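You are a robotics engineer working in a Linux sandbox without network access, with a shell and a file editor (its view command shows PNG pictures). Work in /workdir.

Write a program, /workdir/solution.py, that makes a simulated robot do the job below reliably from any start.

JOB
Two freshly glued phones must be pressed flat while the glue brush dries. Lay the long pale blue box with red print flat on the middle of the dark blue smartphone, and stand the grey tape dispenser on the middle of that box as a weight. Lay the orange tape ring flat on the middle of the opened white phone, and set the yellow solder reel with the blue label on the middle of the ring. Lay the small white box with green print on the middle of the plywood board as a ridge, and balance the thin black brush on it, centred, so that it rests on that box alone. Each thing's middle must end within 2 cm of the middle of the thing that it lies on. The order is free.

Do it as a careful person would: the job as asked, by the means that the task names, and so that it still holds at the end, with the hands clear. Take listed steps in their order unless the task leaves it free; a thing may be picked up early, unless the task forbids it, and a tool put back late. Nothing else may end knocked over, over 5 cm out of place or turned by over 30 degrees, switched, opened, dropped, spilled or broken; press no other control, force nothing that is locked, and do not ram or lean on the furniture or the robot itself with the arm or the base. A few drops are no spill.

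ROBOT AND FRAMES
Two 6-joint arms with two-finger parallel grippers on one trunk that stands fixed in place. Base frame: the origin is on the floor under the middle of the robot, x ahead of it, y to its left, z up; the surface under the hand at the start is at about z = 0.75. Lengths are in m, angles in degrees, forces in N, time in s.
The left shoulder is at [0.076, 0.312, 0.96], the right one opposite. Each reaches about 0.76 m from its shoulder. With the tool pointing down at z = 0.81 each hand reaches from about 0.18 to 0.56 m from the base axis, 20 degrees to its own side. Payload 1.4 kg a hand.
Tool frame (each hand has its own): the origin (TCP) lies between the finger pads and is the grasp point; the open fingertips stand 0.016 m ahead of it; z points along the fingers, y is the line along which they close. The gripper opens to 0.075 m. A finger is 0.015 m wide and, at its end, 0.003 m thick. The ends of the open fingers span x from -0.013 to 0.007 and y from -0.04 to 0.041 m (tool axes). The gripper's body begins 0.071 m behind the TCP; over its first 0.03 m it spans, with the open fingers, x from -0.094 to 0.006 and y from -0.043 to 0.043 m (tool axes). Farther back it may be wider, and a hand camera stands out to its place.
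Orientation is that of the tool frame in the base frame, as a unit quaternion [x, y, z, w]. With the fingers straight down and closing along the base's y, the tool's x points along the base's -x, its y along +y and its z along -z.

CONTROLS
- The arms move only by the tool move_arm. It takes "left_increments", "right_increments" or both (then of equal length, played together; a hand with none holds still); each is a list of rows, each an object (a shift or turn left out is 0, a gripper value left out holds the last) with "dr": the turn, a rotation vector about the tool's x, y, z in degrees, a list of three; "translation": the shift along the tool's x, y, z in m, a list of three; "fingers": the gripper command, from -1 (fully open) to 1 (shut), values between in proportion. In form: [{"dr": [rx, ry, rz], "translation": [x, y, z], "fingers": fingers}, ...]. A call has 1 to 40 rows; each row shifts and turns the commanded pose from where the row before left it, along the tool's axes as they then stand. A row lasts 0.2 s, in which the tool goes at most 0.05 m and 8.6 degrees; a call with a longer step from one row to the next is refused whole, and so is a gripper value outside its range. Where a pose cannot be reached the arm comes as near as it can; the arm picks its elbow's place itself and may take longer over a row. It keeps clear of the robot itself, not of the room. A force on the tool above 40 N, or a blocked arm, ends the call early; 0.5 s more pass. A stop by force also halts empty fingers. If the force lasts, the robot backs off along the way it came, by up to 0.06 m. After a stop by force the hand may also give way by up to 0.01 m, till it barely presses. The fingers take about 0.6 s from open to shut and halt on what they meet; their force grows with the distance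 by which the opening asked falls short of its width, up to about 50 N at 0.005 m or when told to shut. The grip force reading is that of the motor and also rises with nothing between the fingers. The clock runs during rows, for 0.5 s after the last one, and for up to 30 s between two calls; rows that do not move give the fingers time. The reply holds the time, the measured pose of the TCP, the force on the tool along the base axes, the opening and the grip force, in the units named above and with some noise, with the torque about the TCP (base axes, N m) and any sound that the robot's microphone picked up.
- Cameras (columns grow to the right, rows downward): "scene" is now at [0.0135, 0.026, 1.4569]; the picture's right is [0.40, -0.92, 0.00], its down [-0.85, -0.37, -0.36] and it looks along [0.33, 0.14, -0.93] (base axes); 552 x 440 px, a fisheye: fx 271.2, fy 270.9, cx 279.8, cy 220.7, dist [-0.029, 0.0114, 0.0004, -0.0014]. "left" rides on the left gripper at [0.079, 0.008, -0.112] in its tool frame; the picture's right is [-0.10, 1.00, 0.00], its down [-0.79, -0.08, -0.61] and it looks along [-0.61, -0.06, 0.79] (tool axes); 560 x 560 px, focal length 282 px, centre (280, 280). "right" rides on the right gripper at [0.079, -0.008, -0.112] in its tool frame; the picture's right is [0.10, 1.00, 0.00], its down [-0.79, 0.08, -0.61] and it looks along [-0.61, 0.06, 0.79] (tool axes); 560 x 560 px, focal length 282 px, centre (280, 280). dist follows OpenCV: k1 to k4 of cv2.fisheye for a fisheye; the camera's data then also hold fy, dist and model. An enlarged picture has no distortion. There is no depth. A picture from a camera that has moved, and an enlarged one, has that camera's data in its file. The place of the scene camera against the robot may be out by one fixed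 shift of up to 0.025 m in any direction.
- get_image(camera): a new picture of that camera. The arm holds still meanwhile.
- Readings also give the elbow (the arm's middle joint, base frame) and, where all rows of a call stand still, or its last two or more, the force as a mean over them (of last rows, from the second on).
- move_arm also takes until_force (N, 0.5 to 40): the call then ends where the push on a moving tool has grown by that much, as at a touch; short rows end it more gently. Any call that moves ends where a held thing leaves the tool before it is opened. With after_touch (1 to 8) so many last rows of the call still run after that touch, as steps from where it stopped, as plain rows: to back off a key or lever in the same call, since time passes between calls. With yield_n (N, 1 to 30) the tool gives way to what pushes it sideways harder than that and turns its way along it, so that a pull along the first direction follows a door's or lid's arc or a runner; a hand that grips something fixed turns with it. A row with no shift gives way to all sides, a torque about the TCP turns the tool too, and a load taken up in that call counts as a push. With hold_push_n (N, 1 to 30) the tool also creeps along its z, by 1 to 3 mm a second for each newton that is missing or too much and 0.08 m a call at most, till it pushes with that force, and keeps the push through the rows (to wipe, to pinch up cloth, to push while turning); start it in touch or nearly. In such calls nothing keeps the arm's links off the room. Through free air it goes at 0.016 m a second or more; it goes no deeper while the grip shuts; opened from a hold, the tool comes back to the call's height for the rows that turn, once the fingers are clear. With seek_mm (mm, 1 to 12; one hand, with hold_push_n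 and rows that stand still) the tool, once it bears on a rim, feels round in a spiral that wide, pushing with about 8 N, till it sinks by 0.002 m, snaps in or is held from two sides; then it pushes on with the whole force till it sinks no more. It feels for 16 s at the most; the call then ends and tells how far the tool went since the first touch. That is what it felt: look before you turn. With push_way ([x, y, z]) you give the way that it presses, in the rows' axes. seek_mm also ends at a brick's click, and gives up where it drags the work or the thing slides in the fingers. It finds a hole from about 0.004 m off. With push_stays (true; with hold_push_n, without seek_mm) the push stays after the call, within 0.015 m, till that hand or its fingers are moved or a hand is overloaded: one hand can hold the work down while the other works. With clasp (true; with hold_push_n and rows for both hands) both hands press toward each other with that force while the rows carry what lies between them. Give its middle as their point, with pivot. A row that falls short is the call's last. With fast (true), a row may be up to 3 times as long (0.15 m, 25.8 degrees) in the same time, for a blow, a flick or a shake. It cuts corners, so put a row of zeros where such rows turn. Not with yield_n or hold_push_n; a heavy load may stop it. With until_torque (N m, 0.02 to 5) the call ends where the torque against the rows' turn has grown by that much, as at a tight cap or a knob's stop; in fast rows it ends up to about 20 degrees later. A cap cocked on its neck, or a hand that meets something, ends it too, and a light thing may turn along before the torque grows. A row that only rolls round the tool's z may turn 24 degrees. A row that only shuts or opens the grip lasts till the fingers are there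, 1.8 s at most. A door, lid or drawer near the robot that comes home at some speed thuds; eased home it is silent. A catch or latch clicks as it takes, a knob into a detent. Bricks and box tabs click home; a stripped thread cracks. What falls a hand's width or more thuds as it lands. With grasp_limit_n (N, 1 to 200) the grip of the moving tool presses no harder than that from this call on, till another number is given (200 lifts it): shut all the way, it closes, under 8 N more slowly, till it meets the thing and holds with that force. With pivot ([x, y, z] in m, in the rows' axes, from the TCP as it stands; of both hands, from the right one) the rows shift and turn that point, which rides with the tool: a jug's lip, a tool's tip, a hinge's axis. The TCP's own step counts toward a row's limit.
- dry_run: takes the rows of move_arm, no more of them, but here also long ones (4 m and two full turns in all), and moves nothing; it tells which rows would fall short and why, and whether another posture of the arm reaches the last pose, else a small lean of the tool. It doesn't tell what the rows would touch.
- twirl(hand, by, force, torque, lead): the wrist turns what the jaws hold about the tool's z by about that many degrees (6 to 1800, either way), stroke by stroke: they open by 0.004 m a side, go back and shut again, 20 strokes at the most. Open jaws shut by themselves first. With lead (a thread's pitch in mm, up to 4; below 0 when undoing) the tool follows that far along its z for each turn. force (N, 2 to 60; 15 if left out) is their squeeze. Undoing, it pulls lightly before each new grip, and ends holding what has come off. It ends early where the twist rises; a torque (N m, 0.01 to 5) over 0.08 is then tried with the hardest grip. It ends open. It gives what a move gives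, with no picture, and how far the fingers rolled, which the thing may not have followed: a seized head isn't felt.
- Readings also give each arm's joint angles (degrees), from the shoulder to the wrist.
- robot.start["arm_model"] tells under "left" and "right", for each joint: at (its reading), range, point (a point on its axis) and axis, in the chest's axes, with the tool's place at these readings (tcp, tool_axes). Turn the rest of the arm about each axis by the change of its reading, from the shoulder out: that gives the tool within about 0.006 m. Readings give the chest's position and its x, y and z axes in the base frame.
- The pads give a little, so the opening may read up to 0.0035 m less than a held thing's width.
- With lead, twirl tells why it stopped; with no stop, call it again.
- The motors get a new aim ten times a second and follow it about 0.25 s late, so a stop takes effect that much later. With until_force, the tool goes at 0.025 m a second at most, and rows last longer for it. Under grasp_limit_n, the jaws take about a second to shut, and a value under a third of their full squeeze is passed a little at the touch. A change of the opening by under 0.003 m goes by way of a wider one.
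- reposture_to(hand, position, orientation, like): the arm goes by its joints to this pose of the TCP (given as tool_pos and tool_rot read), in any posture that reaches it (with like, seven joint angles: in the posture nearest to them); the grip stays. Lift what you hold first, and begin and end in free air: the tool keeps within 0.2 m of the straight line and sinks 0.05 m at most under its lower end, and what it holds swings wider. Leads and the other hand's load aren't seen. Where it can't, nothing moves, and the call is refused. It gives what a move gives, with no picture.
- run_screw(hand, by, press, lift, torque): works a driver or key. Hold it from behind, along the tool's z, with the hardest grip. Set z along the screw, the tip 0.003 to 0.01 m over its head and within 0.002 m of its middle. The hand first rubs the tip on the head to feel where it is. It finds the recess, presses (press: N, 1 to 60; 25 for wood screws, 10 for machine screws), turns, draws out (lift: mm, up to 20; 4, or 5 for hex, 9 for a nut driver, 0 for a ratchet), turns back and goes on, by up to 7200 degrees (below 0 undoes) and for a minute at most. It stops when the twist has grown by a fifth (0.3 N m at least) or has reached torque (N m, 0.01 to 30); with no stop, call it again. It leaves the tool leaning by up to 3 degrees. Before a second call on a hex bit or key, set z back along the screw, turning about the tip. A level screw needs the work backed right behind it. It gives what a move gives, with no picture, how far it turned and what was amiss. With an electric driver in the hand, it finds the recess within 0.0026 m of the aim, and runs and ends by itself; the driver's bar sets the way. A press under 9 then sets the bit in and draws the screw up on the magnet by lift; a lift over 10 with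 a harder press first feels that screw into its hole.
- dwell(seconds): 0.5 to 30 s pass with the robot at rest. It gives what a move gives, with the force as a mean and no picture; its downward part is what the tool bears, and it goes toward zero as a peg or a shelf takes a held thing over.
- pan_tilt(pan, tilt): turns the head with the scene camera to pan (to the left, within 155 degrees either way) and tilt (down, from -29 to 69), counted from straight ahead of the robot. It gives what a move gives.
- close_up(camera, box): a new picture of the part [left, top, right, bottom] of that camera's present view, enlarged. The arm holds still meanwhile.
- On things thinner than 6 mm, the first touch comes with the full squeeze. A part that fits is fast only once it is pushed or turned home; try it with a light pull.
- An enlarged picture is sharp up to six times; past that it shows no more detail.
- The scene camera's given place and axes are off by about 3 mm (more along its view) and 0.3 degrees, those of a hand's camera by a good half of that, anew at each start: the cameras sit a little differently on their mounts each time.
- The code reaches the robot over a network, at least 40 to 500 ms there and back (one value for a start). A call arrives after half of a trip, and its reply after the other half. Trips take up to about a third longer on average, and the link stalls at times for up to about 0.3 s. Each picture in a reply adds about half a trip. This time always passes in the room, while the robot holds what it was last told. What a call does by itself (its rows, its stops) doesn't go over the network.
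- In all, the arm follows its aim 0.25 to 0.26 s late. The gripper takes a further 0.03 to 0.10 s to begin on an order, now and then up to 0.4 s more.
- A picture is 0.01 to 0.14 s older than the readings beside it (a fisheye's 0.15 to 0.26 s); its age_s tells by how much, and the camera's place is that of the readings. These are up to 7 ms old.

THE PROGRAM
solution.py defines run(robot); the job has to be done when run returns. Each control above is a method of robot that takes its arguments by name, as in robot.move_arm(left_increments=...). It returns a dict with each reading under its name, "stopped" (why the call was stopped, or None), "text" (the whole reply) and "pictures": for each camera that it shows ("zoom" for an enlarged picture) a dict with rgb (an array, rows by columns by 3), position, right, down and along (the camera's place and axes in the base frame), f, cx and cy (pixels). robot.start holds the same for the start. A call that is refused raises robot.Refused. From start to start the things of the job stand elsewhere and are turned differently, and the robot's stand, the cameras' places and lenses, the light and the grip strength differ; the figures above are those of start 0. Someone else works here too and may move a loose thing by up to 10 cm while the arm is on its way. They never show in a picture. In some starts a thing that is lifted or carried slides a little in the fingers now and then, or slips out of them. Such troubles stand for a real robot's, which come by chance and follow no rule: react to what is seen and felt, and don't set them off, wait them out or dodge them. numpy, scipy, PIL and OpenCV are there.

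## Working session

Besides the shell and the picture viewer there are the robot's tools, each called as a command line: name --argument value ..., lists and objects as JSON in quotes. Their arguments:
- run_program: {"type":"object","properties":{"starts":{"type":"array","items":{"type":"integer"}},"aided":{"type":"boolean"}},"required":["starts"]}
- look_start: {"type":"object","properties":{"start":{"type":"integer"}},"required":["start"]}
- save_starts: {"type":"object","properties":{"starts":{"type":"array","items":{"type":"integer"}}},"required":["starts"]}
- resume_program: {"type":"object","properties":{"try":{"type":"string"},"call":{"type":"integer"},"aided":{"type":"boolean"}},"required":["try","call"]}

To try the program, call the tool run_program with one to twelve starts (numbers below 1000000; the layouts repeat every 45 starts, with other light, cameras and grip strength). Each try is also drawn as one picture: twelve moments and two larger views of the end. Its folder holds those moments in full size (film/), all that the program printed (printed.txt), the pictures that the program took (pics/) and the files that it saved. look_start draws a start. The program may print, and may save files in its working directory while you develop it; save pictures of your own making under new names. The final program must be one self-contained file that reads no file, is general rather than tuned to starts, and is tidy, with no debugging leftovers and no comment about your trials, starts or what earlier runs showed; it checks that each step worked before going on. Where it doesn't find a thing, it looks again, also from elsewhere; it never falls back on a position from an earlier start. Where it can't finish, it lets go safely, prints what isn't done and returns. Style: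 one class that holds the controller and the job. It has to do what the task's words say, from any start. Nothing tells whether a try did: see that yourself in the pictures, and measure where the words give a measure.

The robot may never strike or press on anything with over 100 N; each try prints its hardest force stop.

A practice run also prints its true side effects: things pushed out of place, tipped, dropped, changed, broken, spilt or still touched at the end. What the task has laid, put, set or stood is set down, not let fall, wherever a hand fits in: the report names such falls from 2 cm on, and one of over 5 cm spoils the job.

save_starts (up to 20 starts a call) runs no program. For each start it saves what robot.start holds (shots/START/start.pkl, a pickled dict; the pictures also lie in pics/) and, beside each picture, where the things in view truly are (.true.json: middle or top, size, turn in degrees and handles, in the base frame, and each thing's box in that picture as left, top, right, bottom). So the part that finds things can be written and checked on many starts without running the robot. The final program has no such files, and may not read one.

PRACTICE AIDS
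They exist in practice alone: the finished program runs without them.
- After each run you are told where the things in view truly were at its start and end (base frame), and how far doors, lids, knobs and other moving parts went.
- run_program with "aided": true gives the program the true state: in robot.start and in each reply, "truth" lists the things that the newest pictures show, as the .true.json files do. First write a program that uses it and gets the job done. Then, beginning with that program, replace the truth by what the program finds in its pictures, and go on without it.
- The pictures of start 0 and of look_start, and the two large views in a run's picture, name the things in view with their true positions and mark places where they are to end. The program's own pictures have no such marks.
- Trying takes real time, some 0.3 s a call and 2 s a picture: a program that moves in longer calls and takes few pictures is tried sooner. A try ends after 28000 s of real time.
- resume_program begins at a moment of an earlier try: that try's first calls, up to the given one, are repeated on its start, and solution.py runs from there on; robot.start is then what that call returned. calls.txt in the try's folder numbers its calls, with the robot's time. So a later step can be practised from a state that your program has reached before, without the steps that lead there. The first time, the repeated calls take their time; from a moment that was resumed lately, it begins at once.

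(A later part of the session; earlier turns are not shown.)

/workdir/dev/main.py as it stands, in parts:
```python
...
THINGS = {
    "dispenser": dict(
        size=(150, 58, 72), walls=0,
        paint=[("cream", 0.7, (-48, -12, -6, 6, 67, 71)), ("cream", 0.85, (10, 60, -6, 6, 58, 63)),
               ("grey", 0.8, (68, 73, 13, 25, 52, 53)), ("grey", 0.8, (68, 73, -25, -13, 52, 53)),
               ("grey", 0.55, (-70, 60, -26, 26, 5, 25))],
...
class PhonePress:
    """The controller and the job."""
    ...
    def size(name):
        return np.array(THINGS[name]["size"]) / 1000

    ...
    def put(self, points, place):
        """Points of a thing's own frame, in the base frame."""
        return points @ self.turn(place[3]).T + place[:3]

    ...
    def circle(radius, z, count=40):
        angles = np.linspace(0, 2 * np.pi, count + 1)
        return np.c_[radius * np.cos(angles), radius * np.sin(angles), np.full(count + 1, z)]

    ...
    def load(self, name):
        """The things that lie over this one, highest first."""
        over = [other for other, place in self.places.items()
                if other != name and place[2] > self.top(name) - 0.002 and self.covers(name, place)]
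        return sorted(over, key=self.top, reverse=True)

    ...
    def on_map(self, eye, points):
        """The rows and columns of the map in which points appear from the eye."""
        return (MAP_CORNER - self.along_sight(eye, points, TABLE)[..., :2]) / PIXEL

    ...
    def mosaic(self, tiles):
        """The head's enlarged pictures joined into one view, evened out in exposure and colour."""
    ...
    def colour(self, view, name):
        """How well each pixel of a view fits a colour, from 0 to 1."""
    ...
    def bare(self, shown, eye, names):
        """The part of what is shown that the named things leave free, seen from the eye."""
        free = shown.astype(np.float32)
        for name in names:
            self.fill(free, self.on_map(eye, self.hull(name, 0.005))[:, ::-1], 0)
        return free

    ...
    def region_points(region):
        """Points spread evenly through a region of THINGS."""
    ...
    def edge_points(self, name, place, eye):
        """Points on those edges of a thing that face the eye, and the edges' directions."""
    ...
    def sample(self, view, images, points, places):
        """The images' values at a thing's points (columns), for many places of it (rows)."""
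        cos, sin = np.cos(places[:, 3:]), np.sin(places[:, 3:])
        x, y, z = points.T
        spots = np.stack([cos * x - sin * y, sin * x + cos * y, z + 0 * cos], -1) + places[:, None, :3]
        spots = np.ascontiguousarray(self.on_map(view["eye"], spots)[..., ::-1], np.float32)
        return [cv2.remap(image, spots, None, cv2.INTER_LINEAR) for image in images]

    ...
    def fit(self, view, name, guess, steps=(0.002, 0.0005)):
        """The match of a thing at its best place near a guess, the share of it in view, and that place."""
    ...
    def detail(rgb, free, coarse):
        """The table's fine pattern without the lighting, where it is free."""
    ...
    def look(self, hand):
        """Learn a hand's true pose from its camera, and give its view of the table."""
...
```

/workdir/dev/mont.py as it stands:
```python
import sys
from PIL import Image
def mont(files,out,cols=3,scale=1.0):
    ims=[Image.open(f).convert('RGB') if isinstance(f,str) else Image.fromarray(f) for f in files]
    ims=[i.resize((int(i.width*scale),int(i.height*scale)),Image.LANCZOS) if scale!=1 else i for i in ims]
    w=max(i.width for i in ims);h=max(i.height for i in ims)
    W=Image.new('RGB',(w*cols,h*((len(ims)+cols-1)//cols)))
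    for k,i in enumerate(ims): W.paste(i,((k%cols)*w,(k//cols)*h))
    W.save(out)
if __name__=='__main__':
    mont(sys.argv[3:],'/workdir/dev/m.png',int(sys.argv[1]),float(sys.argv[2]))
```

```bash
cd /workdir && for s in 138 142 144; do echo == $s; cat runs/011_start$s/printed.txt; grep -i "brush" runs/011_start$s/dbg.txt | grep -v SURVEY | cut -c1-200; done
```

```text
== 138
Trouble with the white box: the left hand's picture does not fit the map.
Trouble with the brush: the brush is not where it was.
Trouble with the brush: the brush is not where it was.
Trouble with the brush: the brush is not where it was.
Trouble with the brush: the brush is not where it was.
Not done: the brush is not on the middle of the white box.
181 253.4 TRANSFER brush
181 253.4   plan brush white box 0.07 right [395 -269 767 -1 15]
184 262.6    track brush True score 1.37 seen 1.00 fit [1 1 0 0] moved [1 1 0 0] search 1.37 1.00 [1 0 0 0]
184 262.6   plan brush white box 0.07 right [395 -269 767 -1 15]
189 270.8    track brush False score 1.02 seen 1.00 fit [1 1 0 1] moved [0 0 0 0] search 1.06 0.96 [-20 -1 0 -1]
189 270.8 TROUBLE RuntimeError('the brush is not where it was')
199 281.2 TRANSFER brush
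199 281.2   plan brush white box 0.07 right [395 -269 767 -1 15]
202 288.1    track brush True score 1.35 seen 1.00 fit [1 1 0 0] moved [1 1 0 0] search 1.35 1.00 [1 0 0 0]
202 288.1   plan brush white box 0.07 right [396 -269 767 -1 15]
205 294.7    track brush False score 1.05 seen 1.00 fit [-1 -1 0 -1] moved [0 0 0 0] search 1.10 0.94 [-20 -1 0 -1]
205 294.7 TROUBLE RuntimeError('the brush is not where it was')
215 305.1 TRANSFER brush
215 305.1   plan brush white box 0.07 right [395 -269 767 -1 15]
218 312.0    track brush True score 1.41 seen 1.00 fit [1 1 0 0] moved [1 1 0 0] search 1.40 1.00 [1 0 0 0]
218 312.0   plan brush white box 0.07 right [396 -269 767 -1 15]
223 320.8    track brush False score 1.03 seen 1.00 fit [0 -1 0 -1] moved [0 0 0 0] search 1.08 0.95 [-20 -1 0 -1]
223 320.8 TROUBLE RuntimeError('the brush is not where it was')
233 331.4 TRANSFER brush
233 331.4   plan brush white box 0.07 right [395 -269 767 -1 15]
237 339.5    track brush True score 1.37 seen 1.00 fit [1 1 0 0] moved [1 1 0 0] search 1.37 1.00 [1 0 0 0]
237 339.5   plan brush white box 0.07 right [396 -269 767 -1 15]
242 348.2    track brush False score 1.01 seen 1.00 fit [0 1 0 1] moved [0 0 0 0] search 1.10 0.37 [36 -15 0 166]
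242 348.2 TROUBLE RuntimeError('the brush is not where it was')
== 142
Trouble with the brush: the brush is not where it was.
Trouble with the brush: the brush is not where it was.
Trouble with the brush: the brush is not where it was.
Trouble with the brush: the right hand cannot take the brush from where it is.
Not done: the brush is not on the middle of the white box.
 53  78.2    track brush True score 1.30 seen 0.94 fit [-0 0 0 0] moved [-0 0 0 0] search 1.32 0.94 [5 -1 -7 -0]
 89 124.4    track brush True score 1.33 seen 0.92 fit [0 1 0 -1] moved [0 1 0 -1] search 1.32 0.92 [0 0 0 -0]
124 170.6    track brush True score 1.31 seen 0.92 fit [-0 0 0 0] moved [-0 0 0 0] search 1.31 0.92 [-0 0 0 -0]
158 212.5    track brush True score 1.30 seen 0.92 fit [0 -1 0 0] moved [0 -1 0 0] search 1.30 0.92 [1 -1 0 0]
158 212.5 TRANSFER brush
158 212.5   plan brush white box 2.20 right [536 -134 773 270 -5]
162 223.4    track brush False score 0.89 seen 0.85 fit [1 4 0 0] moved [0 0 0 0] search 1.09 0.72 [5 27 0 -180]
162 223.4 TROUBLE RuntimeError('the brush is not where it was')
172 233.1    track brush True score 1.28 seen 0.92 fit [0 0 0 0] moved [0 0 0 0] search 1.29 0.92 [0 0 0 -0]
172 233.1 TRANSFER brush
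172 233.1   plan brush white box 2.20 right [536 -134 773 270 -5]
176 242.6    track brush False score 1.01 seen 0.88 fit [4 7 0 0] moved [0 0 0 0] search 1.04 0.91 [1 -18 0 1]
176 242.6 TROUBLE RuntimeError('the brush is not where it was')
186 252.3    track brush True score 1.27 seen 0.92 fit [0 -2 0 -1] moved [0 -2 0 -1] search 1.27 0.92 [0 1 0 -0]
186 252.3 TRANSFER brush
186 252.3   plan brush white box 2.16 right [536 -135 773 269 -5]
190 261.9    track brush False score 1.02 seen 0.88 fit [4 7 0 1] moved [0 0 0 0] search 1.06 0.82 [1 -16 0 1]
190 261.9 TROUBLE RuntimeError('the brush is not where it was')
202 273.6    track brush True score 1.25 seen 0.92 fit [-0 -2 0 0] moved [-0 -2 0 0] search 1.27 0.92 [0 1 0 1]
202 273.6 TRANSFER brush
202 273.6   plan brush white box 1.74 right [536 -137 774 449 25]
206 284.7    track brush True score 1.14 seen 0.41 fit [7 10 0 -8] moved [7 10 0 -8] search 0.94 0.62 [1 -62 0 1]
206 284.7   plan brush white box inf right [542 -103 771 262 -30]
206 284.7 TROUBLE RuntimeError('the right hand cannot take the brush from where it is')
216 295.9    track brush True score 1.31 seen 0.92 fit [-8 -6 0 8] moved [-8 -6 0 8] search 1.34 0.92 [-7 -6 0 8]
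253 346.0    track brush True score 1.32 seen 0.92 fit [0 0 0 0] moved [0 0 0 0] search 1.33 0.92 [0 -0 0 0]
299 403.5    track brush True score 1.35 seen 0.92 fit [0 0 0 1] moved [0 0 0 1] search 1.35 0.92 [1 -0 0 1]
== 144
Trouble with the brush: the brush is not where it was.
Trouble with the brush: the brush is not where it was.
Trouble with the brush: the brush is not where it was.
Not done: the brush is not on the middle of the white box.
240 363.3 TRANSFER brush
240 363.3   plan brush white box 0.08 right [376 -241 767 -1 15]
243 373.6    track brush True score 1.20 seen 1.00 fit [-1 -3 0 -2] moved [-1 -3 0 -2] search 1.21 1.00 [-1 -3 0 358]
243 373.6   plan brush white box 0.14 right [376 -244 767 -3 15]
248 383.1    track brush True score 1.14 seen 1.00 fit [2 -1 0 0] moved [2 -1 0 0] search 1.13 1.00 [2 -0 0 360]
248 383.1   plan brush white box 0.08 right [378 -244 767 -3 15]
278 425.8    track brush True score 0.82 seen 1.00 fit [-1 -2 0 -1] moved [94 -117 -32 230] search 1.40 0.93 [94 -117 -32 230]
278 425.8 TRANSFER brush
278 425.8   plan brush white box 4.42 right [559 -151 773 270 -15]
282 438.7    track brush False score 0.97 seen 0.90 fit [4 10 0 0] moved [0 0 0 0] search 1.02 0.68 [-25 -28 -7 -176]
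282 438.7 TROUBLE RuntimeError('the brush is not where it was')
292 450.0    track brush True score 1.40 seen 0.93 fit [0 -1 0 0] moved [0 -1 0 0] search 1.40 0.93 [0 -1 0 0]
292 450.0 TRANSFER brush
292 450.0   plan brush white box 4.42 right [559 -152 773 270 -15]
296 462.4    track brush False score 0.94 seen 0.90 fit [4 10 0 0] moved [0 0 0 0] search 1.03 0.55 [-25 -36 -7 -176]
296 462.4 TROUBLE RuntimeError('the brush is not where it was')
308 475.7    track brush True score 1.40 seen 0.93 fit [0 0 0 0] moved [0 0 0 0] search 1.40 0.93 [0 -0 0 0]
308 475.7 TRANSFER brush
308 475.7   plan brush white box 4.42 right [559 -152 773 270 -15]
312 488.0    track brush False score 0.99 seen 0.90 fit [4 10 0 0] moved [0 0 0 0] search 0.98 0.52 [-26 -40 -7 -177]
312 488.0 TROUBLE RuntimeError('the brush is not where it was')
324 501.7    track brush True score 1.40 seen 0.93 fit [0 0 0 0] moved [0 0 0 0] search 1.40 0.93 [0 -0 0 0]
359 556.4    track brush True score 1.40 seen 0.93 fit [0 0 0 0] moved [0 0 0 0] search 1.40 0.93 [0 -0 0 0]
398 615.3    track brush True score 1.39 seen 0.93 fit [0 0 0 0] moved [0 0 0 0] search 1.38 0.93 [0 -0 0 -1]
436 679.6    track brush True score 1.37 seen 0.93 fit [0 0 0 0] moved [0 0 0 0] search 1.37 0.93 [0 -0 0 0]
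```

```bash
cd /workdir && cat dev/ov.py; cat dev/data.py; cat dev/t5.py; ls dev; ls runs/011_start144/pics | head -40; cat runs/011_start144/calls.txt | head -20
```

```text
from data import *
from p1 import *
from mont import mont
P=PhonePress(); P.places={}
ORDER=(1,4,0,2,3,5)
INV={v:k for k,v in NAMES.items()}
cal={n:(a,b) for n,a,b in pickle.load(open('dev/cal.pkl','rb'))}
def views():
    for nm,recs,T,log in surveys():
        tiles=[dict(recs[i]['pictures']['zoom']) for i in ORDER]
        for t in tiles: t['position']=t['position']+[*-cal[nm][1],-0.012]
        yield nm,P.mosaic(tiles),T,log
def crop(v,name,pl,k=3,hw=(110,60),draw=True):
    c=P.on_map(v['eye'],pl[:3]+[0,0,P.size(name)[2]/2]); o=c-hw
    im=cv2.warpAffine(v['rgb'].clip(0,255).astype(np.uint8),np.array([[1/k,0,o[1]],[0,1/k,o[0]]]),(int(2*hw[1]*k),int(2*hw[0]*k)),flags=cv2.INTER_CUBIC|cv2.WARP_INVERSE_MAP)
    if draw:
        for p in (P.on_map(v['eye'],P.put(P.edge_points(name,pl,v['eye'])[0],pl))-o)*k: cv2.circle(im,(int(p[1]),int(p[0])),1,(0,255,0),-1)
        for i,(col,sh,reg) in enumerate(THINGS[name]['paint']):
            for p in (P.on_map(v['eye'],P.put(P.region_points(reg)[::3],pl))-o)*k: cv2.circle(im,(int(p[1]),int(p[0])),1,[(255,0,255),(0,0,255),(0,255,255),(255,0,0)][i%4],-1)
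    return im
def tones(v,name,pl):
    out=[]
    for col,sh,reg in THINGS[name]['paint']:
        t=P.sample(v,v['tones'],P.region_points(reg),pl[None])
        out.append(' '.join(f%tuple(np.percentile(x,[20,80])) for x,f in zip(t,('%3d-%3d','%5.2f/%5.2f','%5.2f/%5.2f'))))
    return ' | '.join(out)
if __name__=='__main__':
    name=sys.argv[1]; ims=[]
    for nm,v,T,log in views():
        pl=np.array([*T[INV[name]]['centre'][:2],.75,0])
        print(nm[-3:],tones(v,name,pl))
        ims.append(crop(v,name,pl,float(sys.argv[2]),eval(sys.argv[3])))
    mont(ims,'dev/m.png',int(sys.argv[4]))
from reg import *
from reg2 import moved
import glob
from scipy.optimize import least_squares
NAMES={'blue cable box':'blue box','blue smartphone':'smartphone','tape dispenser':'dispenser','heat tape roll':'ring','solder reel':'reel','opened white phone':'white phone','small white cable box':'white box','plywood work board':'board','black board brush':'brush'}
def corners(t):
    sz=np.array(t['size']); 
    if t['name']=='blue smartphone': sz=np.array([0.076,0.158,0.009])
    c=np.array([[i,j,k] for i in(-.5,.5) for j in(-.5,.5) for k in(-.5,.5)])*sz
    return c@Rot.from_euler('z',t['yaw'],degrees=True).as_matrix().T+t['centre']
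def truecam(recs):
    obs=[]
    for r in recs:
        pic=r['pictures']['zoom']
        for t in r['truth']:
            if 'box' in t and t['name'] in ('blue cable box','small white cable box','plywood work board','blue smartphone','opened white phone','dark phone mid-frame','pale phone mid-frame','red glue box','red tool kit box'):
                b=np.array(t['box'])
                if b.min()>0 and b.max()<551: obs.append((pic,corners(t),b))
    def f(x):
        e=[]
        for pic,c,b in obs:
            uv=project(moved(pic,x,pic['position']),c); e+=list(np.r_[uv.min(0),uv.max(0)]-b)
        return np.r_[e,x[:3]/0.01]
    o=least_squares(f,np.zeros(6),loss='soft_l1',x_scale=0.01)
    return o.x,np.abs(o.fun).mean()
def surveys():
    out=[]
    for f in sorted(glob.glob('/workdir/runs/00[78]_start*/log.pkl')):
        log=pickle.load(open(f,'rb'))
        recs=[r for t,r in log if t=='tile']
        T={t['name']:t for r in recs for t in r['truth']}
        out.append((f.split('/')[-2],recs,T,log))
    return out
if __name__=='__main__':
    pts={'blue box':[(0.0,0.0,0.012),(-0.01,0.015,.012)],}
    for name,recs,T,log in surveys():
        x,e=truecam(recs)
        print(name,np.degrees(x[:3]).round(2),(x[3:]*1000).round(1),round(e,2))
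# offline: head set-up, survey, hand looks and plans on recorded data
from data import *
from main import *
import main
INV={v:k for k,v in NAMES.items()}
def fp(p): return '[%s]'%' '.join('%.0f'%v for v in np.r_[np.array(p[:3])*1000,np.degrees(p[3:])])
class Fake:
    def __init__(s,log):
        s.log=log; s.start=[r for t,r in log if 'left_tool_pos' in r][0]; tl=[r for t,r in log if t=='tile']; s.tiles=[tl[i] for i in (1,4,0,3,2,5)]; s.i=-1
    def pan_tilt(s,**k): return s.start
    def get_image(s,camera): return [r for t,r in s.log if t=='scene'][0] if camera=='scene' else s.pic
    def close_up(s,**k): s.i+=1; return s.tiles[s.i%6]
for nm,recs,T,log in surveys()[int(sys.argv[1]):int(sys.argv[2])]:
    t0=time.time(); F=Fake(log); P=PhonePress(F); P.survey(P.set_up_head())
    print(nm,'drop %.0f'%(P.camera_drop*1000),' '.join('%s'%((P.places[n][:2]-T[INV[n]]['centre'][:2])*1000).round().astype(int) if n in P.places else 'NONE' for n in THINGS),round(time.time()-t0))
    for t,r in log:
        if 'left_tool_pos' in r: P.state=r
        if t=='hand':
            h=list(r['pictures'])[0]; F.pic=r; t0=time.time()
            try: v=P.look(h)
            except RuntimeError as e: print('  ',e); continue
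            out=[]
            for n,pl in P.places.items():
                sc,seen,p=P.fit(v,n,pl)
                if seen>0.3 and np.linalg.norm(pl[:2]-P.pose(h)[:2])<0.15: out.append('%s %.2f %.1f %s'%(n,sc,seen,fp(p-pl)))
            print('  ',h,fp(P.pose(h)),np.degrees(P.errors[h][:3]).round(1),(P.errors[h][3:]*1000).round(),'; '.join(out),round(time.time()-t0,1))
base.py
build.sh
cache.py
cal.pkl
col.py
data.py
dbg.py
kin.py
m.png
m2.png
main.py
meas.py
mont.py
ov.py
p1.py
reg.py
reg2.py
t1.py
t2.py
t3.py
t4.py
t5.py
tab.py
tab2.py
000_left.json
000_left.png
000_right.json
000_right.png
000_scene.json
000_scene.png
007_scene.json
007_scene.png
008_zoom.json
008_zoom.png
009_zoom.json
009_zoom.png
010_zoom.json
010_zoom.png
011_zoom.json
011_zoom.png
012_zoom.json
012_zoom.png
013_zoom.json
013_zoom.png
020_left.json
020_left.png
023_left.json
023_left.png
037_left.json
037_left.png
055_zoom.json
055_zoom.png
056_zoom.json
056_zoom.png
057_zoom.json
057_zoom.png
058_zoom.json
058_zoom.png
059_zoom.json
059_zoom.png
061_zoom.json
061_zoom.png
066_right.json
066_right.png
1 2.0 s move_arm
2 4.1 s move_arm
3 6.2 s move_arm
4 8.4 s move_arm
5 10.0 s pan_tilt
6 10.5 s get_image
7 11.2 s close_up
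8 11.9 s close_up
9 12.5 s close_up
10 13.1 s close_up
11 13.8 s close_up
12 14.3 s close_up
13 31.9 s move_arm
14 34.0 s move_arm
15 36.1 s move_arm
16 38.5 s move_arm
17 39.0 s get_image
18 41.7 s move_arm
19 43.0 s move_arm
20 43.4 s get_image
```

View /workdir/runs/011_start144/film.png

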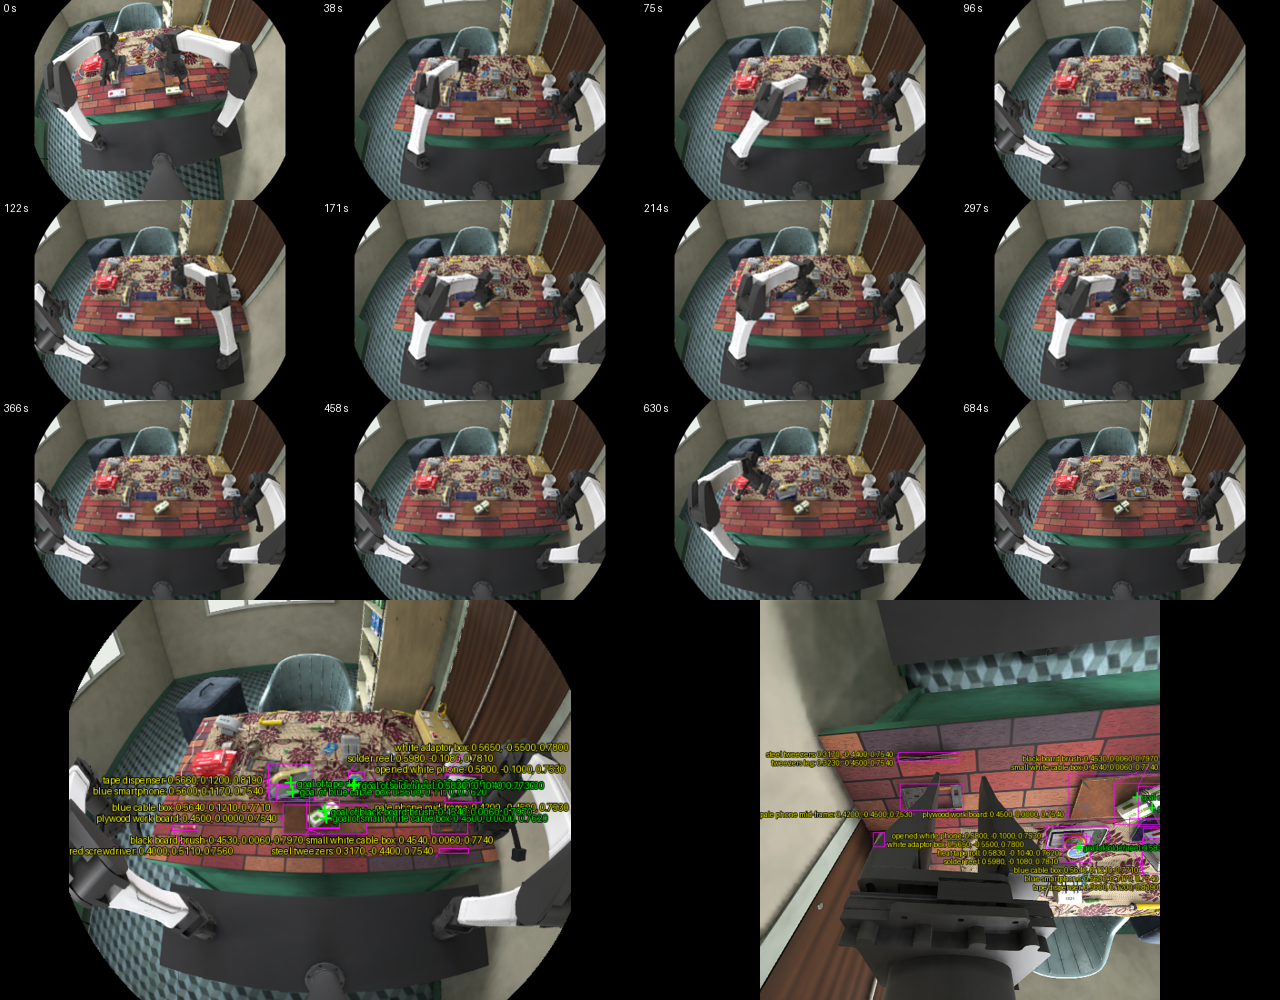

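```bash
cd /workdir && cat runs/011_start144/pics/008_zoom.json; echo; cat runs/011_start144/pics/020_left.json; echo; ls runs/011_start144/*.pkl | head -8; cat dev/mont.py; python3 - <<'E'
import pickle
d=pickle.load(open('/workdir/runs/011_start144/017_look.pkl','rb')) if False else None
import glob
f=sorted(glob.glob('/workdir/runs/011_start144/*look.pkl'))[0]; d=pickle.load(open(f,'rb')); print(f,d.keys()); print(d['state'].keys())
E
ls shots | head -3; ls shots/4 shots/4/pics
```

```text
{"position": [0.0403, 0.0001, 1.4751], "right": [0.0002, -1.0, 0.0], "down": [-0.8196, -0.0002, -0.573], "along": [0.573, 0.0001, -0.8196], "f": 1007.7, "cx": 274.8, "cy": 60.0, "age_s": 0.228}
{"position": [0.5551, 0.1414, 0.8866], "right": [0.4438, 0.8923, 0.082], "down": [0.0646, -0.1232, 0.9903], "along": [0.8938, -0.4342, -0.1123], "f": 281.7, "cx": 280.0, "cy": 280.0, "age_s": 0.023}
runs/011_start144/012_survey.pkl
runs/011_start144/017_look.pkl
runs/011_start144/020_look.pkl
runs/011_start144/031_look.pkl
runs/011_start144/050_survey.pkl
runs/011_start144/054_look.pkl
runs/011_start144/056_look.pkl
runs/011_start144/064_look.pkl
import sys
from PIL import Image
def mont(files,out,cols=3,scale=1.0):
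    ims=[Image.open(f).convert('RGB') if isinstance(f,str) else Image.fromarray(f) for f in files]
    ims=[i.resize((int(i.width*scale),int(i.height*scale)),Image.LANCZOS) if scale!=1 else i for i in ims]
    w=max(i.width for i in ims);h=max(i.height for i in ims)
    W=Image.new('RGB',(w*cols,h*((len(ims)+cols-1)//cols)))
    for k,i in enumerate(ims): W.paste(i,((k%cols)*w,(k//cols)*h))
    W.save(out)
if __name__=='__main__':
    mont(sys.argv[3:],'/workdir/dev/m.png',int(sys.argv[1]),float(sys.argv[2]))
/workdir/runs/011_start144/017_look.pkl dict_keys(['places', 'errors', 'held', 'drop', 'truth', 'state', 'hand'])
dict_keys(['stopped', 'text', 'time', 'left_tool_pos', 'left_tool_rot', 'left_ft_force', 'left_moment', 'left_grip_width', 'left_finger_force', 'left_joint angles', 'left_elbow', 'right_tool_pos', 'right_tool_rot', 'right_ft_force', 'right_moment', 'right_grip_width', 'right_finger_force', 'right_joint angles', 'right_elbow', "left joints allow a turn about the tool's z of", 'chest position', 'chest axes', 'head pan, tilt'])
0
1
10
shots/4:
pics
start.pkl

shots/4/pics:
000_left.json
000_left.png
000_left.true.json
000_right.json
000_right.png
000_right.true.json
000_scene.json
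000_scene.png
000_scene.true.json
```

```bash
cd /workdir && cat > dev/rep.py <<'E'
# offline replay of recorded tries
import sys,glob,json,pickle,time,os
sys.path.insert(0,'/workdir/dev')
from PIL import Image
from main import *
import main
from mont import mont
np.set_printoptions(precision=2,suppress=True,linewidth=200)
TN={'blue cable box':'blue box','blue smartphone':'smartphone','tape dispenser':'dispenser','heat tape roll':'ring','solder reel':'reel','opened white phone':'white phone','small white cable box':'white box','plywood work board':'board','black board brush':'brush'}
def fp(p): return '[%s]'%' '.join('%.0f'%v for v in np.r_[np.array(p[:3])*1000,np.degrees(p[3:])])
def loadpic(f):
    d={k:(np.array(v) if isinstance(v,list) else v) for k,v in json.load(open(f[:-4]+'.json')).items()}
    d['rgb']=np.array(Image.open(f).convert('RGB')); return d
class Fake:
    start={}
    def get_image(s,camera): return dict(s.state,pictures={camera:s.pic})
def events(run):
    run=glob.glob('/workdir/runs/'+run)[0]
    pics=[f for f in sorted(glob.glob(run+'/pics/*.png')) if not os.path.basename(f).startswith('000')]
    zooms=[f for f in pics if 'zoom' in f]; hands=[f for f in pics if 'left' in f or 'right' in f]
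    out=[]
    for f in sorted(glob.glob(run+'/[0-9]*.pkl')):
        n,tag=os.path.basename(f)[:-4].split('_'); d=pickle.load(open(f,'rb')); d['n']=int(n); d['tag']=tag
        if tag=='survey': d['files'],zooms=zooms[:6],zooms[6:]
        elif tag=='look': d['files'],hands=hands[:1],hands[1:]
        out.append(d)
    return out
def restore(d,P=None):
    P=P or PhonePress(Fake())
    P.places={k:v.copy() for k,v in d['places'].items()}; P.errors=dict(d['errors']); P.held=d['held']; P.camera_drop=d['drop']; P.state=P.robot.state=d['state']
    return P
def view_at(run,n):
    ev=events(run); i=[k for k,d in enumerate(ev) if d['n']==n][0]; j=max(k for k in range(i+1) if ev[k]['tag']=='survey')
    P=restore(ev[j]); v=P.table_view=P.mosaic([loadpic(f) for f in ev[j]['files']])
    if i==j: return P,v
    restore(ev[j+1],P); v['bare']=P.bare(v['shown'],v['eye'],P.places); P.table_detail={c:P.detail(v['rgb'],v['bare'],c) for c in (1,2)}
    restore(ev[i],P); P.robot.pic=loadpic(ev[i]['files'][0])
    return P,P.look(ev[i]['hand'])
def crop(P,v,name,pl,k=3,hw=(110,110),draw=True):
    c=P.on_map(v['eye'],pl[:3]+[0,0,P.size(name)[2]/2]); o=c-hw
    im=cv2.warpAffine(v['rgb'].clip(0,255).astype(np.uint8),np.array([[1/k,0,o[1]],[0,1/k,o[0]]]),(int(2*hw[1]*k),int(2*hw[0]*k)),flags=cv2.INTER_CUBIC|cv2.WARP_INVERSE_MAP)
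    if draw:
        for p in (P.on_map(v['eye'],P.put(P.edge_points(name,pl,v['eye'])[0],pl))-o)*k: cv2.circle(im,(int(p[1]),int(p[0])),1,(0,255,0),-1)
        if draw==2:
          for i,(col,sh,reg) in enumerate(THINGS[name]['paint']):
            for p in (P.on_map(v['eye'],P.put(P.region_points(reg)[::3],pl))-o)*k: cv2.circle(im,(int(p[1]),int(p[0])),1,[(255,0,255),(0,0,255),(0,255,255),(255,0,0)][i%4],-1)
    return im
def parts(P,v,name,pl):
    out=[]
    for col,sh,reg in THINGS[name]['paint']:
        t=P.sample(v,(*v['tones'],P.colour(v,col)),P.region_points(reg),pl[None])
        out.append('%s %.2f: '%(col,t[3].mean())+' '.join(f%tuple(np.percentile(x,[20,80])) for x,f in zip(t,('%3d-%3d','%5.2f/%5.2f','%5.2f/%5.2f'))))
    return ' | '.join(out)
E
cat > /tmp/a.py <<'E'
sys.path.insert(0,'/workdir/dev') if 'sys' in dir() else None
import sys; sys.path.insert(0,'/workdir/dev')
from rep import *
ims=[]
for run,n in (('011_start138',181),('011_start138',184),('011_start138',189),('011_start144',240),('011_start144',248),('011_start144',278),('011_start142',158),('011_start144',292)):
    P,v=view_at(run,n); pl=P.places['brush']; print(run,n,fp(pl),P.fit(v,'brush',pl)[:2],'\n',parts(P,v,'brush',pl))
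    ims.append(crop(P,v,'brush',pl,2,(100,100),False))
mont(ims,'/workdir/dev/m.png',4)
E
python3 /tmp/a.py
```

```text
011_start138 181 [396 -269 750 -1] (np.float64(1.5393103692062151), np.float32(1.0)) 
 black 1.00:  51- 53 -0.01/-0.00 -0.01/-0.00 | black 1.00:  52- 53 -0.01/ 0.00 -0.01/-0.00 | pale 0.72: 100-195  0.01/ 0.04  0.04/ 0.08 | black 0.27:  47-143  0.01/ 0.04  0.02/ 0.06 | not black 1.00:  95-122  0.18/ 0.29  0.02/ 0.07 | not black 1.00:  80-112  0.18/ 0.28  0.02/ 0.07
011_start138 184 [396 -269 750 -1] (np.float64(1.3731649978820213), np.float32(1.0)) 
 black 0.90:  53- 57  0.00/ 0.01 -0.01/-0.00 | black 0.59:  61- 66  0.01/ 0.01 -0.00/ 0.00 | pale 0.62:  77-162  0.03/ 0.05  0.05/ 0.08 | black 0.17:  51-157  0.03/ 0.05  0.04/ 0.07 | not black 1.00:  99-126  0.17/ 0.28  0.02/ 0.06 | not black 1.00:  78-110  0.18/ 0.28  0.02/ 0.07
011_start138 189 [396 -269 750 -1] (np.float64(1.022258807473966), np.float32(1.0)) 
 black 0.60:  59- 67  0.01/ 0.01 -0.01/-0.00 | black 0.12:  71- 80  0.01/ 0.01 -0.00/ 0.00 | pale 0.59:  78-173  0.03/ 0.05  0.05/ 0.08 | black 0.14:  54-168  0.03/ 0.05  0.05/ 0.07 | not black 1.00: 103-135  0.15/ 0.26  0.01/ 0.06 | not black 1.00:  76-109  0.16/ 0.27  0.02/ 0.06
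011_start144 240 [378 -241 750 -1] (np.float64(1.4928467941250019), np.float32(1.0)) 
 black 0.93:  53- 57 -0.01/-0.00 -0.01/-0.00 | black 0.97:  53- 54 -0.01/-0.00 -0.01/-0.01 | pale 0.63:  86-153  0.02/ 0.03  0.05/ 0.07 | black 0.41:  40-107  0.01/ 0.04 -0.01/ 0.06 | not black 1.00:  67-120  0.17/ 0.27  0.00/ 0.07 | not black 1.00:  69-110  0.17/ 0.28  0.00/ 0.06
011_start144 248 [377 -244 750 -3] (np.float64(1.144119482185173), np.float32(1.0)) 
 black 0.48:  62- 69  0.01/ 0.01 -0.00/ 0.00 | black 0.37:  56- 74  0.01/ 0.03 -0.00/ 0.00 | pale 0.52:  67-164  0.03/ 0.05  0.04/ 0.06 | black 0.19:  47-150  0.03/ 0.04  0.03/ 0.07 | not black 0.95:  73-130  0.05/ 0.24 -0.00/ 0.04 | not black 1.00:  74-130  0.17/ 0.26  0.00/ 0.06
011_start144 278 [465 3 789 40] (np.float64(0.8206659935281057), np.float32(1.0)) 
 black 0.19:  67- 77 -0.01/-0.00 -0.00/ 0.00 | black 0.08:  76- 81 -0.00/ 0.00 -0.01/-0.00 | pale 0.79: 105-172  0.01/ 0.02  0.04/ 0.06 | black 0.30:  42-132  0.01/ 0.03  0.02/ 0.05 | not black 0.83:  60-239  0.00/ 0.16 -0.01/ 0.07 | not black 0.93:  76-214 -0.00/ 0.05  0.01/ 0.07
011_start142 158 [536 -99 757 270] (np.float64(1.302567539093444), np.float32(0.9220158)) 
 black 0.79:  28- 43  0.02/ 0.03  0.00/ 0.04 | black 0.58:  28- 82  0.00/ 0.03  0.00/ 0.02 | pale 0.33:  71-149 -0.03/ 0.01 -0.01/ 0.07 | black 0.15:  61-124 -0.03/ 0.00  0.01/ 0.06 | not black 0.94:  65-128  0.02/ 0.24 -0.00/ 0.15 | not black 1.00:  35-107  0.05/ 0.30 -0.01/ 0.08
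011_start144 292 [559 -114 757 270] (np.float64(1.3998925479487903), np.float32(0.9279279)) 
 black 0.86:  25- 57 -0.01/ 0.00 -0.01/-0.00 | black 0.61:  29- 67 -0.01/ 0.01 -0.02/ 0.00 | pale 0.55:  83-139 -0.02/ 0.02 -0.01/ 0.06 | black 0.16:  70-103 -0.02/-0.00  0.02/ 0.06 | not black 0.90:  55-144  0.02/ 0.19 -0.00/ 0.11 | not black 0.99:  37- 91  0.04/ 0.19 -0.02/ 0.07
```

View /workdir/dev/m.png

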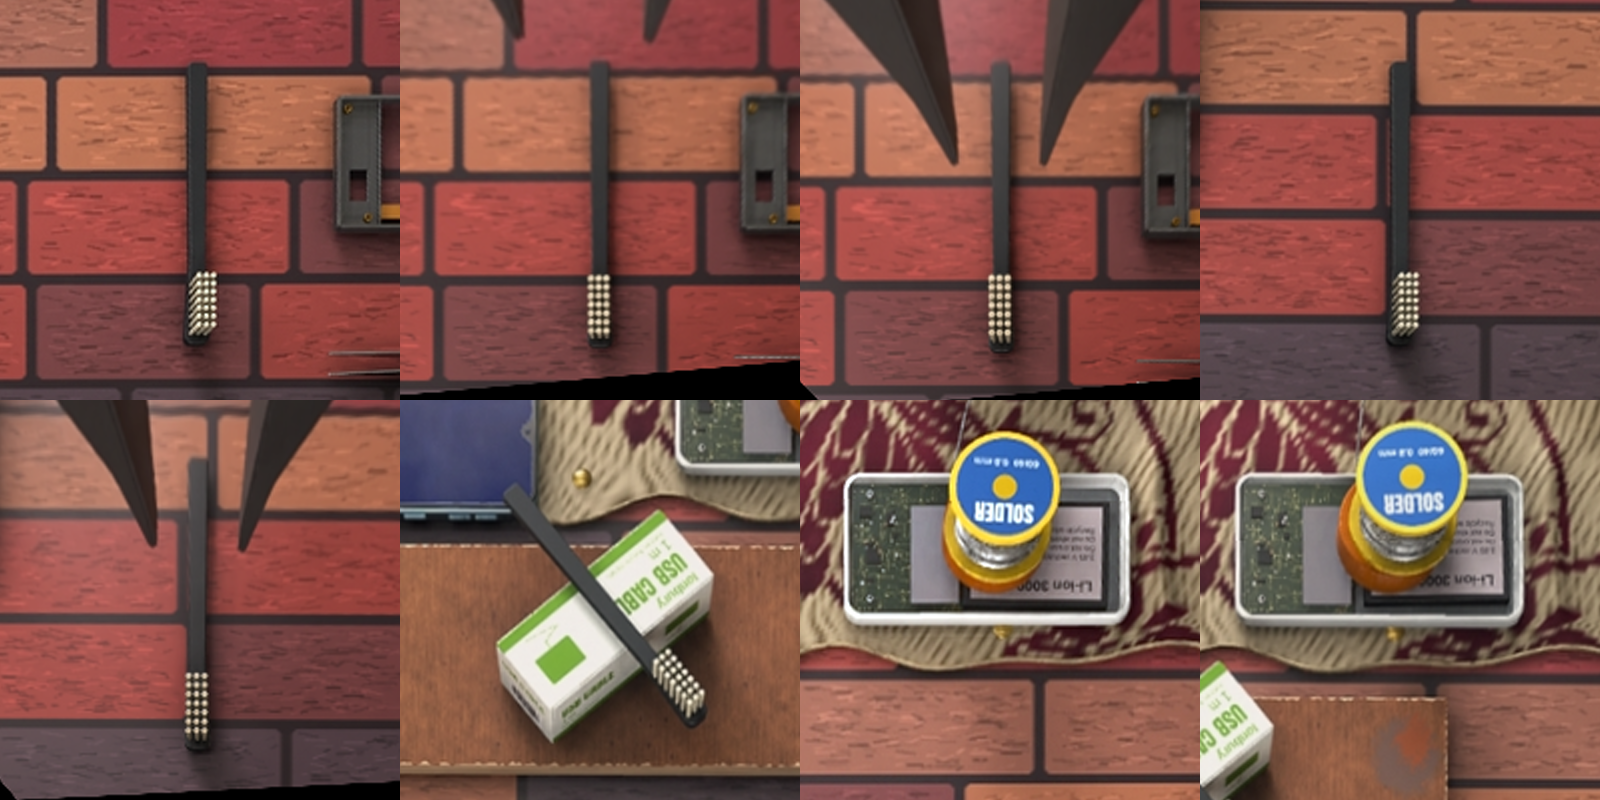

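```bash
cd /workdir && grep -v "    go " runs/011_start144/dbg.txt | awk '$1>95 && $1<241' | grep -v "track ring\|track brush\|  look " | cut -c1-330
```

```text
 98 158.6    track white box True score 1.81 seen 1.00 fit [0 -1 0 1] moved [0 -1 0 1] 
 98 158.6   plan white box board 0.16 left [365 -131 773 270 20]
100 164.3     fingers 0 -> 39.0 19.7 [0 0 -0 0 0]
106 172.6    track board True score 1.76 seen 0.44 fit [-1 -1 0 -1] moved [-1 -1 0 -1] 
109 176.4    track board True score 1.78 seen 0.41 fit [-1 9 0 0] moved [-1 9 0 0] 
112 180.3    track board True score 1.83 seen 0.49 fit [-1 2 0 1] moved [-1 2 0 1] 
117 188.7     touch [-0 0 -5 0 -0] F [0.9 0.2 3.2]
118 190.3     fingers 60 -> 60.0 0.0 [-2 1 -6 0 -1]
130 201.1 SURVEY drop 15 real 238 dispenser [553 249 750 0]; reel [594 -115 769 66]; blue box [402 232 750 89]; white box [462 7 759 -240]; smartphone [572 114 750 90]; white phone [594 -105 750 90]; board [463 -5 750 90]; ring [595 -110 757 163]; brush [378 -241 750 -1]
130 201.1    miss {'ring': 5.0, 'reel': 1.9, 'white box': 12.6} missing []
130 201.1 TRANSFER white box
130 201.1   plan white box board 0.05 left [462 8 782 -60 15]
131 207.2     fingers 60 -> 60.0 0.1 [0 0 0 -0 -0]
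135 213.7    track white box True score 1.79 seen 1.00 fit [-2 -1 0 0] moved [-2 -1 0 0] 
135 213.7   plan white box board 0.05 left [460 7 782 -60 15]
138 217.9    track white box True score 1.81 seen 1.00 fit [1 -0 0 0] moved [1 -0 0 0] 
138 217.9   plan white box board 0.05 left [461 7 782 -60 15]
140 224.1     fingers 0 -> 38.7 19.6 [-0 0 -1 -0 -0]
145 229.7    track board True score 1.79 seen 0.42 fit [-2 6 0 -1] moved [-2 6 0 -1] 
148 233.7    track board True score 1.69 seen 0.38 fit [0 10 0 -0] moved [0 10 0 -0] 
150 236.5    track board True score 1.73 seen 0.40 fit [0 -2 0 -0] moved [0 -2 0 -0] 
153 242.5     touch [1 -1 -4 -0 0] F [-0.4  0.3  2.9]
154 244.0     fingers 60 -> 60.0 0.0 [0 -0 -2 -0 0]
166 254.6 SURVEY drop 15 real 300 dispenser [553 249 750 0]; reel [594 -115 769 66]; blue box [402 232 750 89]; white box [464 11 759 -242]; smartphone [572 114 750 90]; white phone [594 -105 750 90]; board [463 1 750 90]; ring [595 -110 757 163]; brush [378 -241 750 -1]
166 254.6    miss {'ring': 5.0, 'reel': 1.9, 'white box': 10.7} missing []
166 254.6 TRANSFER white box
166 254.6   plan white box board 0.06 left [464 12 782 -62 15]
167 260.6     fingers 60 -> 60.0 0.0 [-0 1 0 0 0]
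171 267.1    track white box True score 1.79 seen 1.00 fit [-1 -1 0 1] moved [-1 -1 0 1] 
171 267.1   plan white box board 0.09 left [463 12 782 -61 15]
174 271.2    track white box True score 1.82 seen 1.00 fit [1 -1 0 0] moved [1 -1 0 0] 
174 271.2   plan white box board 0.06 left [463 11 782 -61 15]
176 277.1     fingers 0 -> 39.0 19.8 [-1 0 -2 0 -0]
182 283.9    track board True score 1.77 seen 0.41 fit [-2 8 0 -1] moved [-2 8 0 -1] 
185 287.8    track board True score 1.68 seen 0.38 fit [0 8 0 0] moved [0 8 0 0] 
187 290.5    track board True score 1.74 seen 0.41 fit [0 8 0 0] moved [0 8 0 0] 
189 293.1    track board True score 1.65 seen 0.39 fit [1 3 0 -0] moved [1 3 0 -0] 
194 301.3     touch [2 -2 -4 -0 1] F [ 1.2 -0.9  4. ]
195 302.8     fingers 60 -> 59.9 0.1 [1 -0 -2 0 0]
207 313.4    track board True score 1.35 seen 0.95 fit [1 -10 0 0] moved [0 -27 0 0] search 1.57 0.95 [0 -27 0 0]
207 313.4 SURVEY drop 15 real 366 dispenser [553 249 750 0]; reel [594 -115 769 66]; blue box [402 232 750 89]; white box [466 29 759 -241]; smartphone [572 114 750 90]; white phone [594 -105 750 90]; board [462 2 750 89]; ring [595 -110 757 163]; brush [378 -241 750 -1]
207 313.4    miss {'ring': 5.0, 'reel': 1.9, 'white box': 27.8} missing []
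207 313.4 TRANSFER white box
207 313.4   plan white box board 0.07 left [465 31 782 -61 15]
208 320.5     fingers 60 -> 59.9 0.1 [0 0 0 0 0]
212 327.0    track white box True score 1.79 seen 1.00 fit [-2 -1 0 0] moved [-2 -1 0 0] 
212 327.0   plan white box board 0.06 left [464 30 782 -61 15]
215 331.2    track white box True score 1.83 seen 1.00 fit [1 0 0 0] moved [1 0 0 0] 
215 331.2   plan white box board 0.06 left [464 30 782 -61 15]
217 336.9     fingers 0 -> 39.2 19.1 [-0 -1 -1 -0 0]
222 342.7    track board True score 1.87 seen 0.51 fit [-1 3 0 1] moved [-1 3 0 1] 
227 350.9     touch [5 -3 -2 0 1] F [ 0.7 -1.3  2.8]
228 352.5     fingers 60 -> 60.3 0.1 [0 0 -0 0 0]
240 363.3 SURVEY drop 15 real 411 dispenser [553 249 750 0]; reel [594 -115 769 66]; blue box [402 232 750 89]; white box [465 3 759 -230]; smartphone [572 114 750 90]; white phone [594 -105 750 90]; board [463 -5 750 90]; ring [595 -110 757 163]; brush [378 -241 750 -1]
240 363.3    miss {'ring': 5.0, 'reel': 1.9, 'white box': 8.5} missing []
240 363.3 TRANSFER brush
240 363.3   plan brush white box 0.08 right [376 -241 767 -1 15]
```

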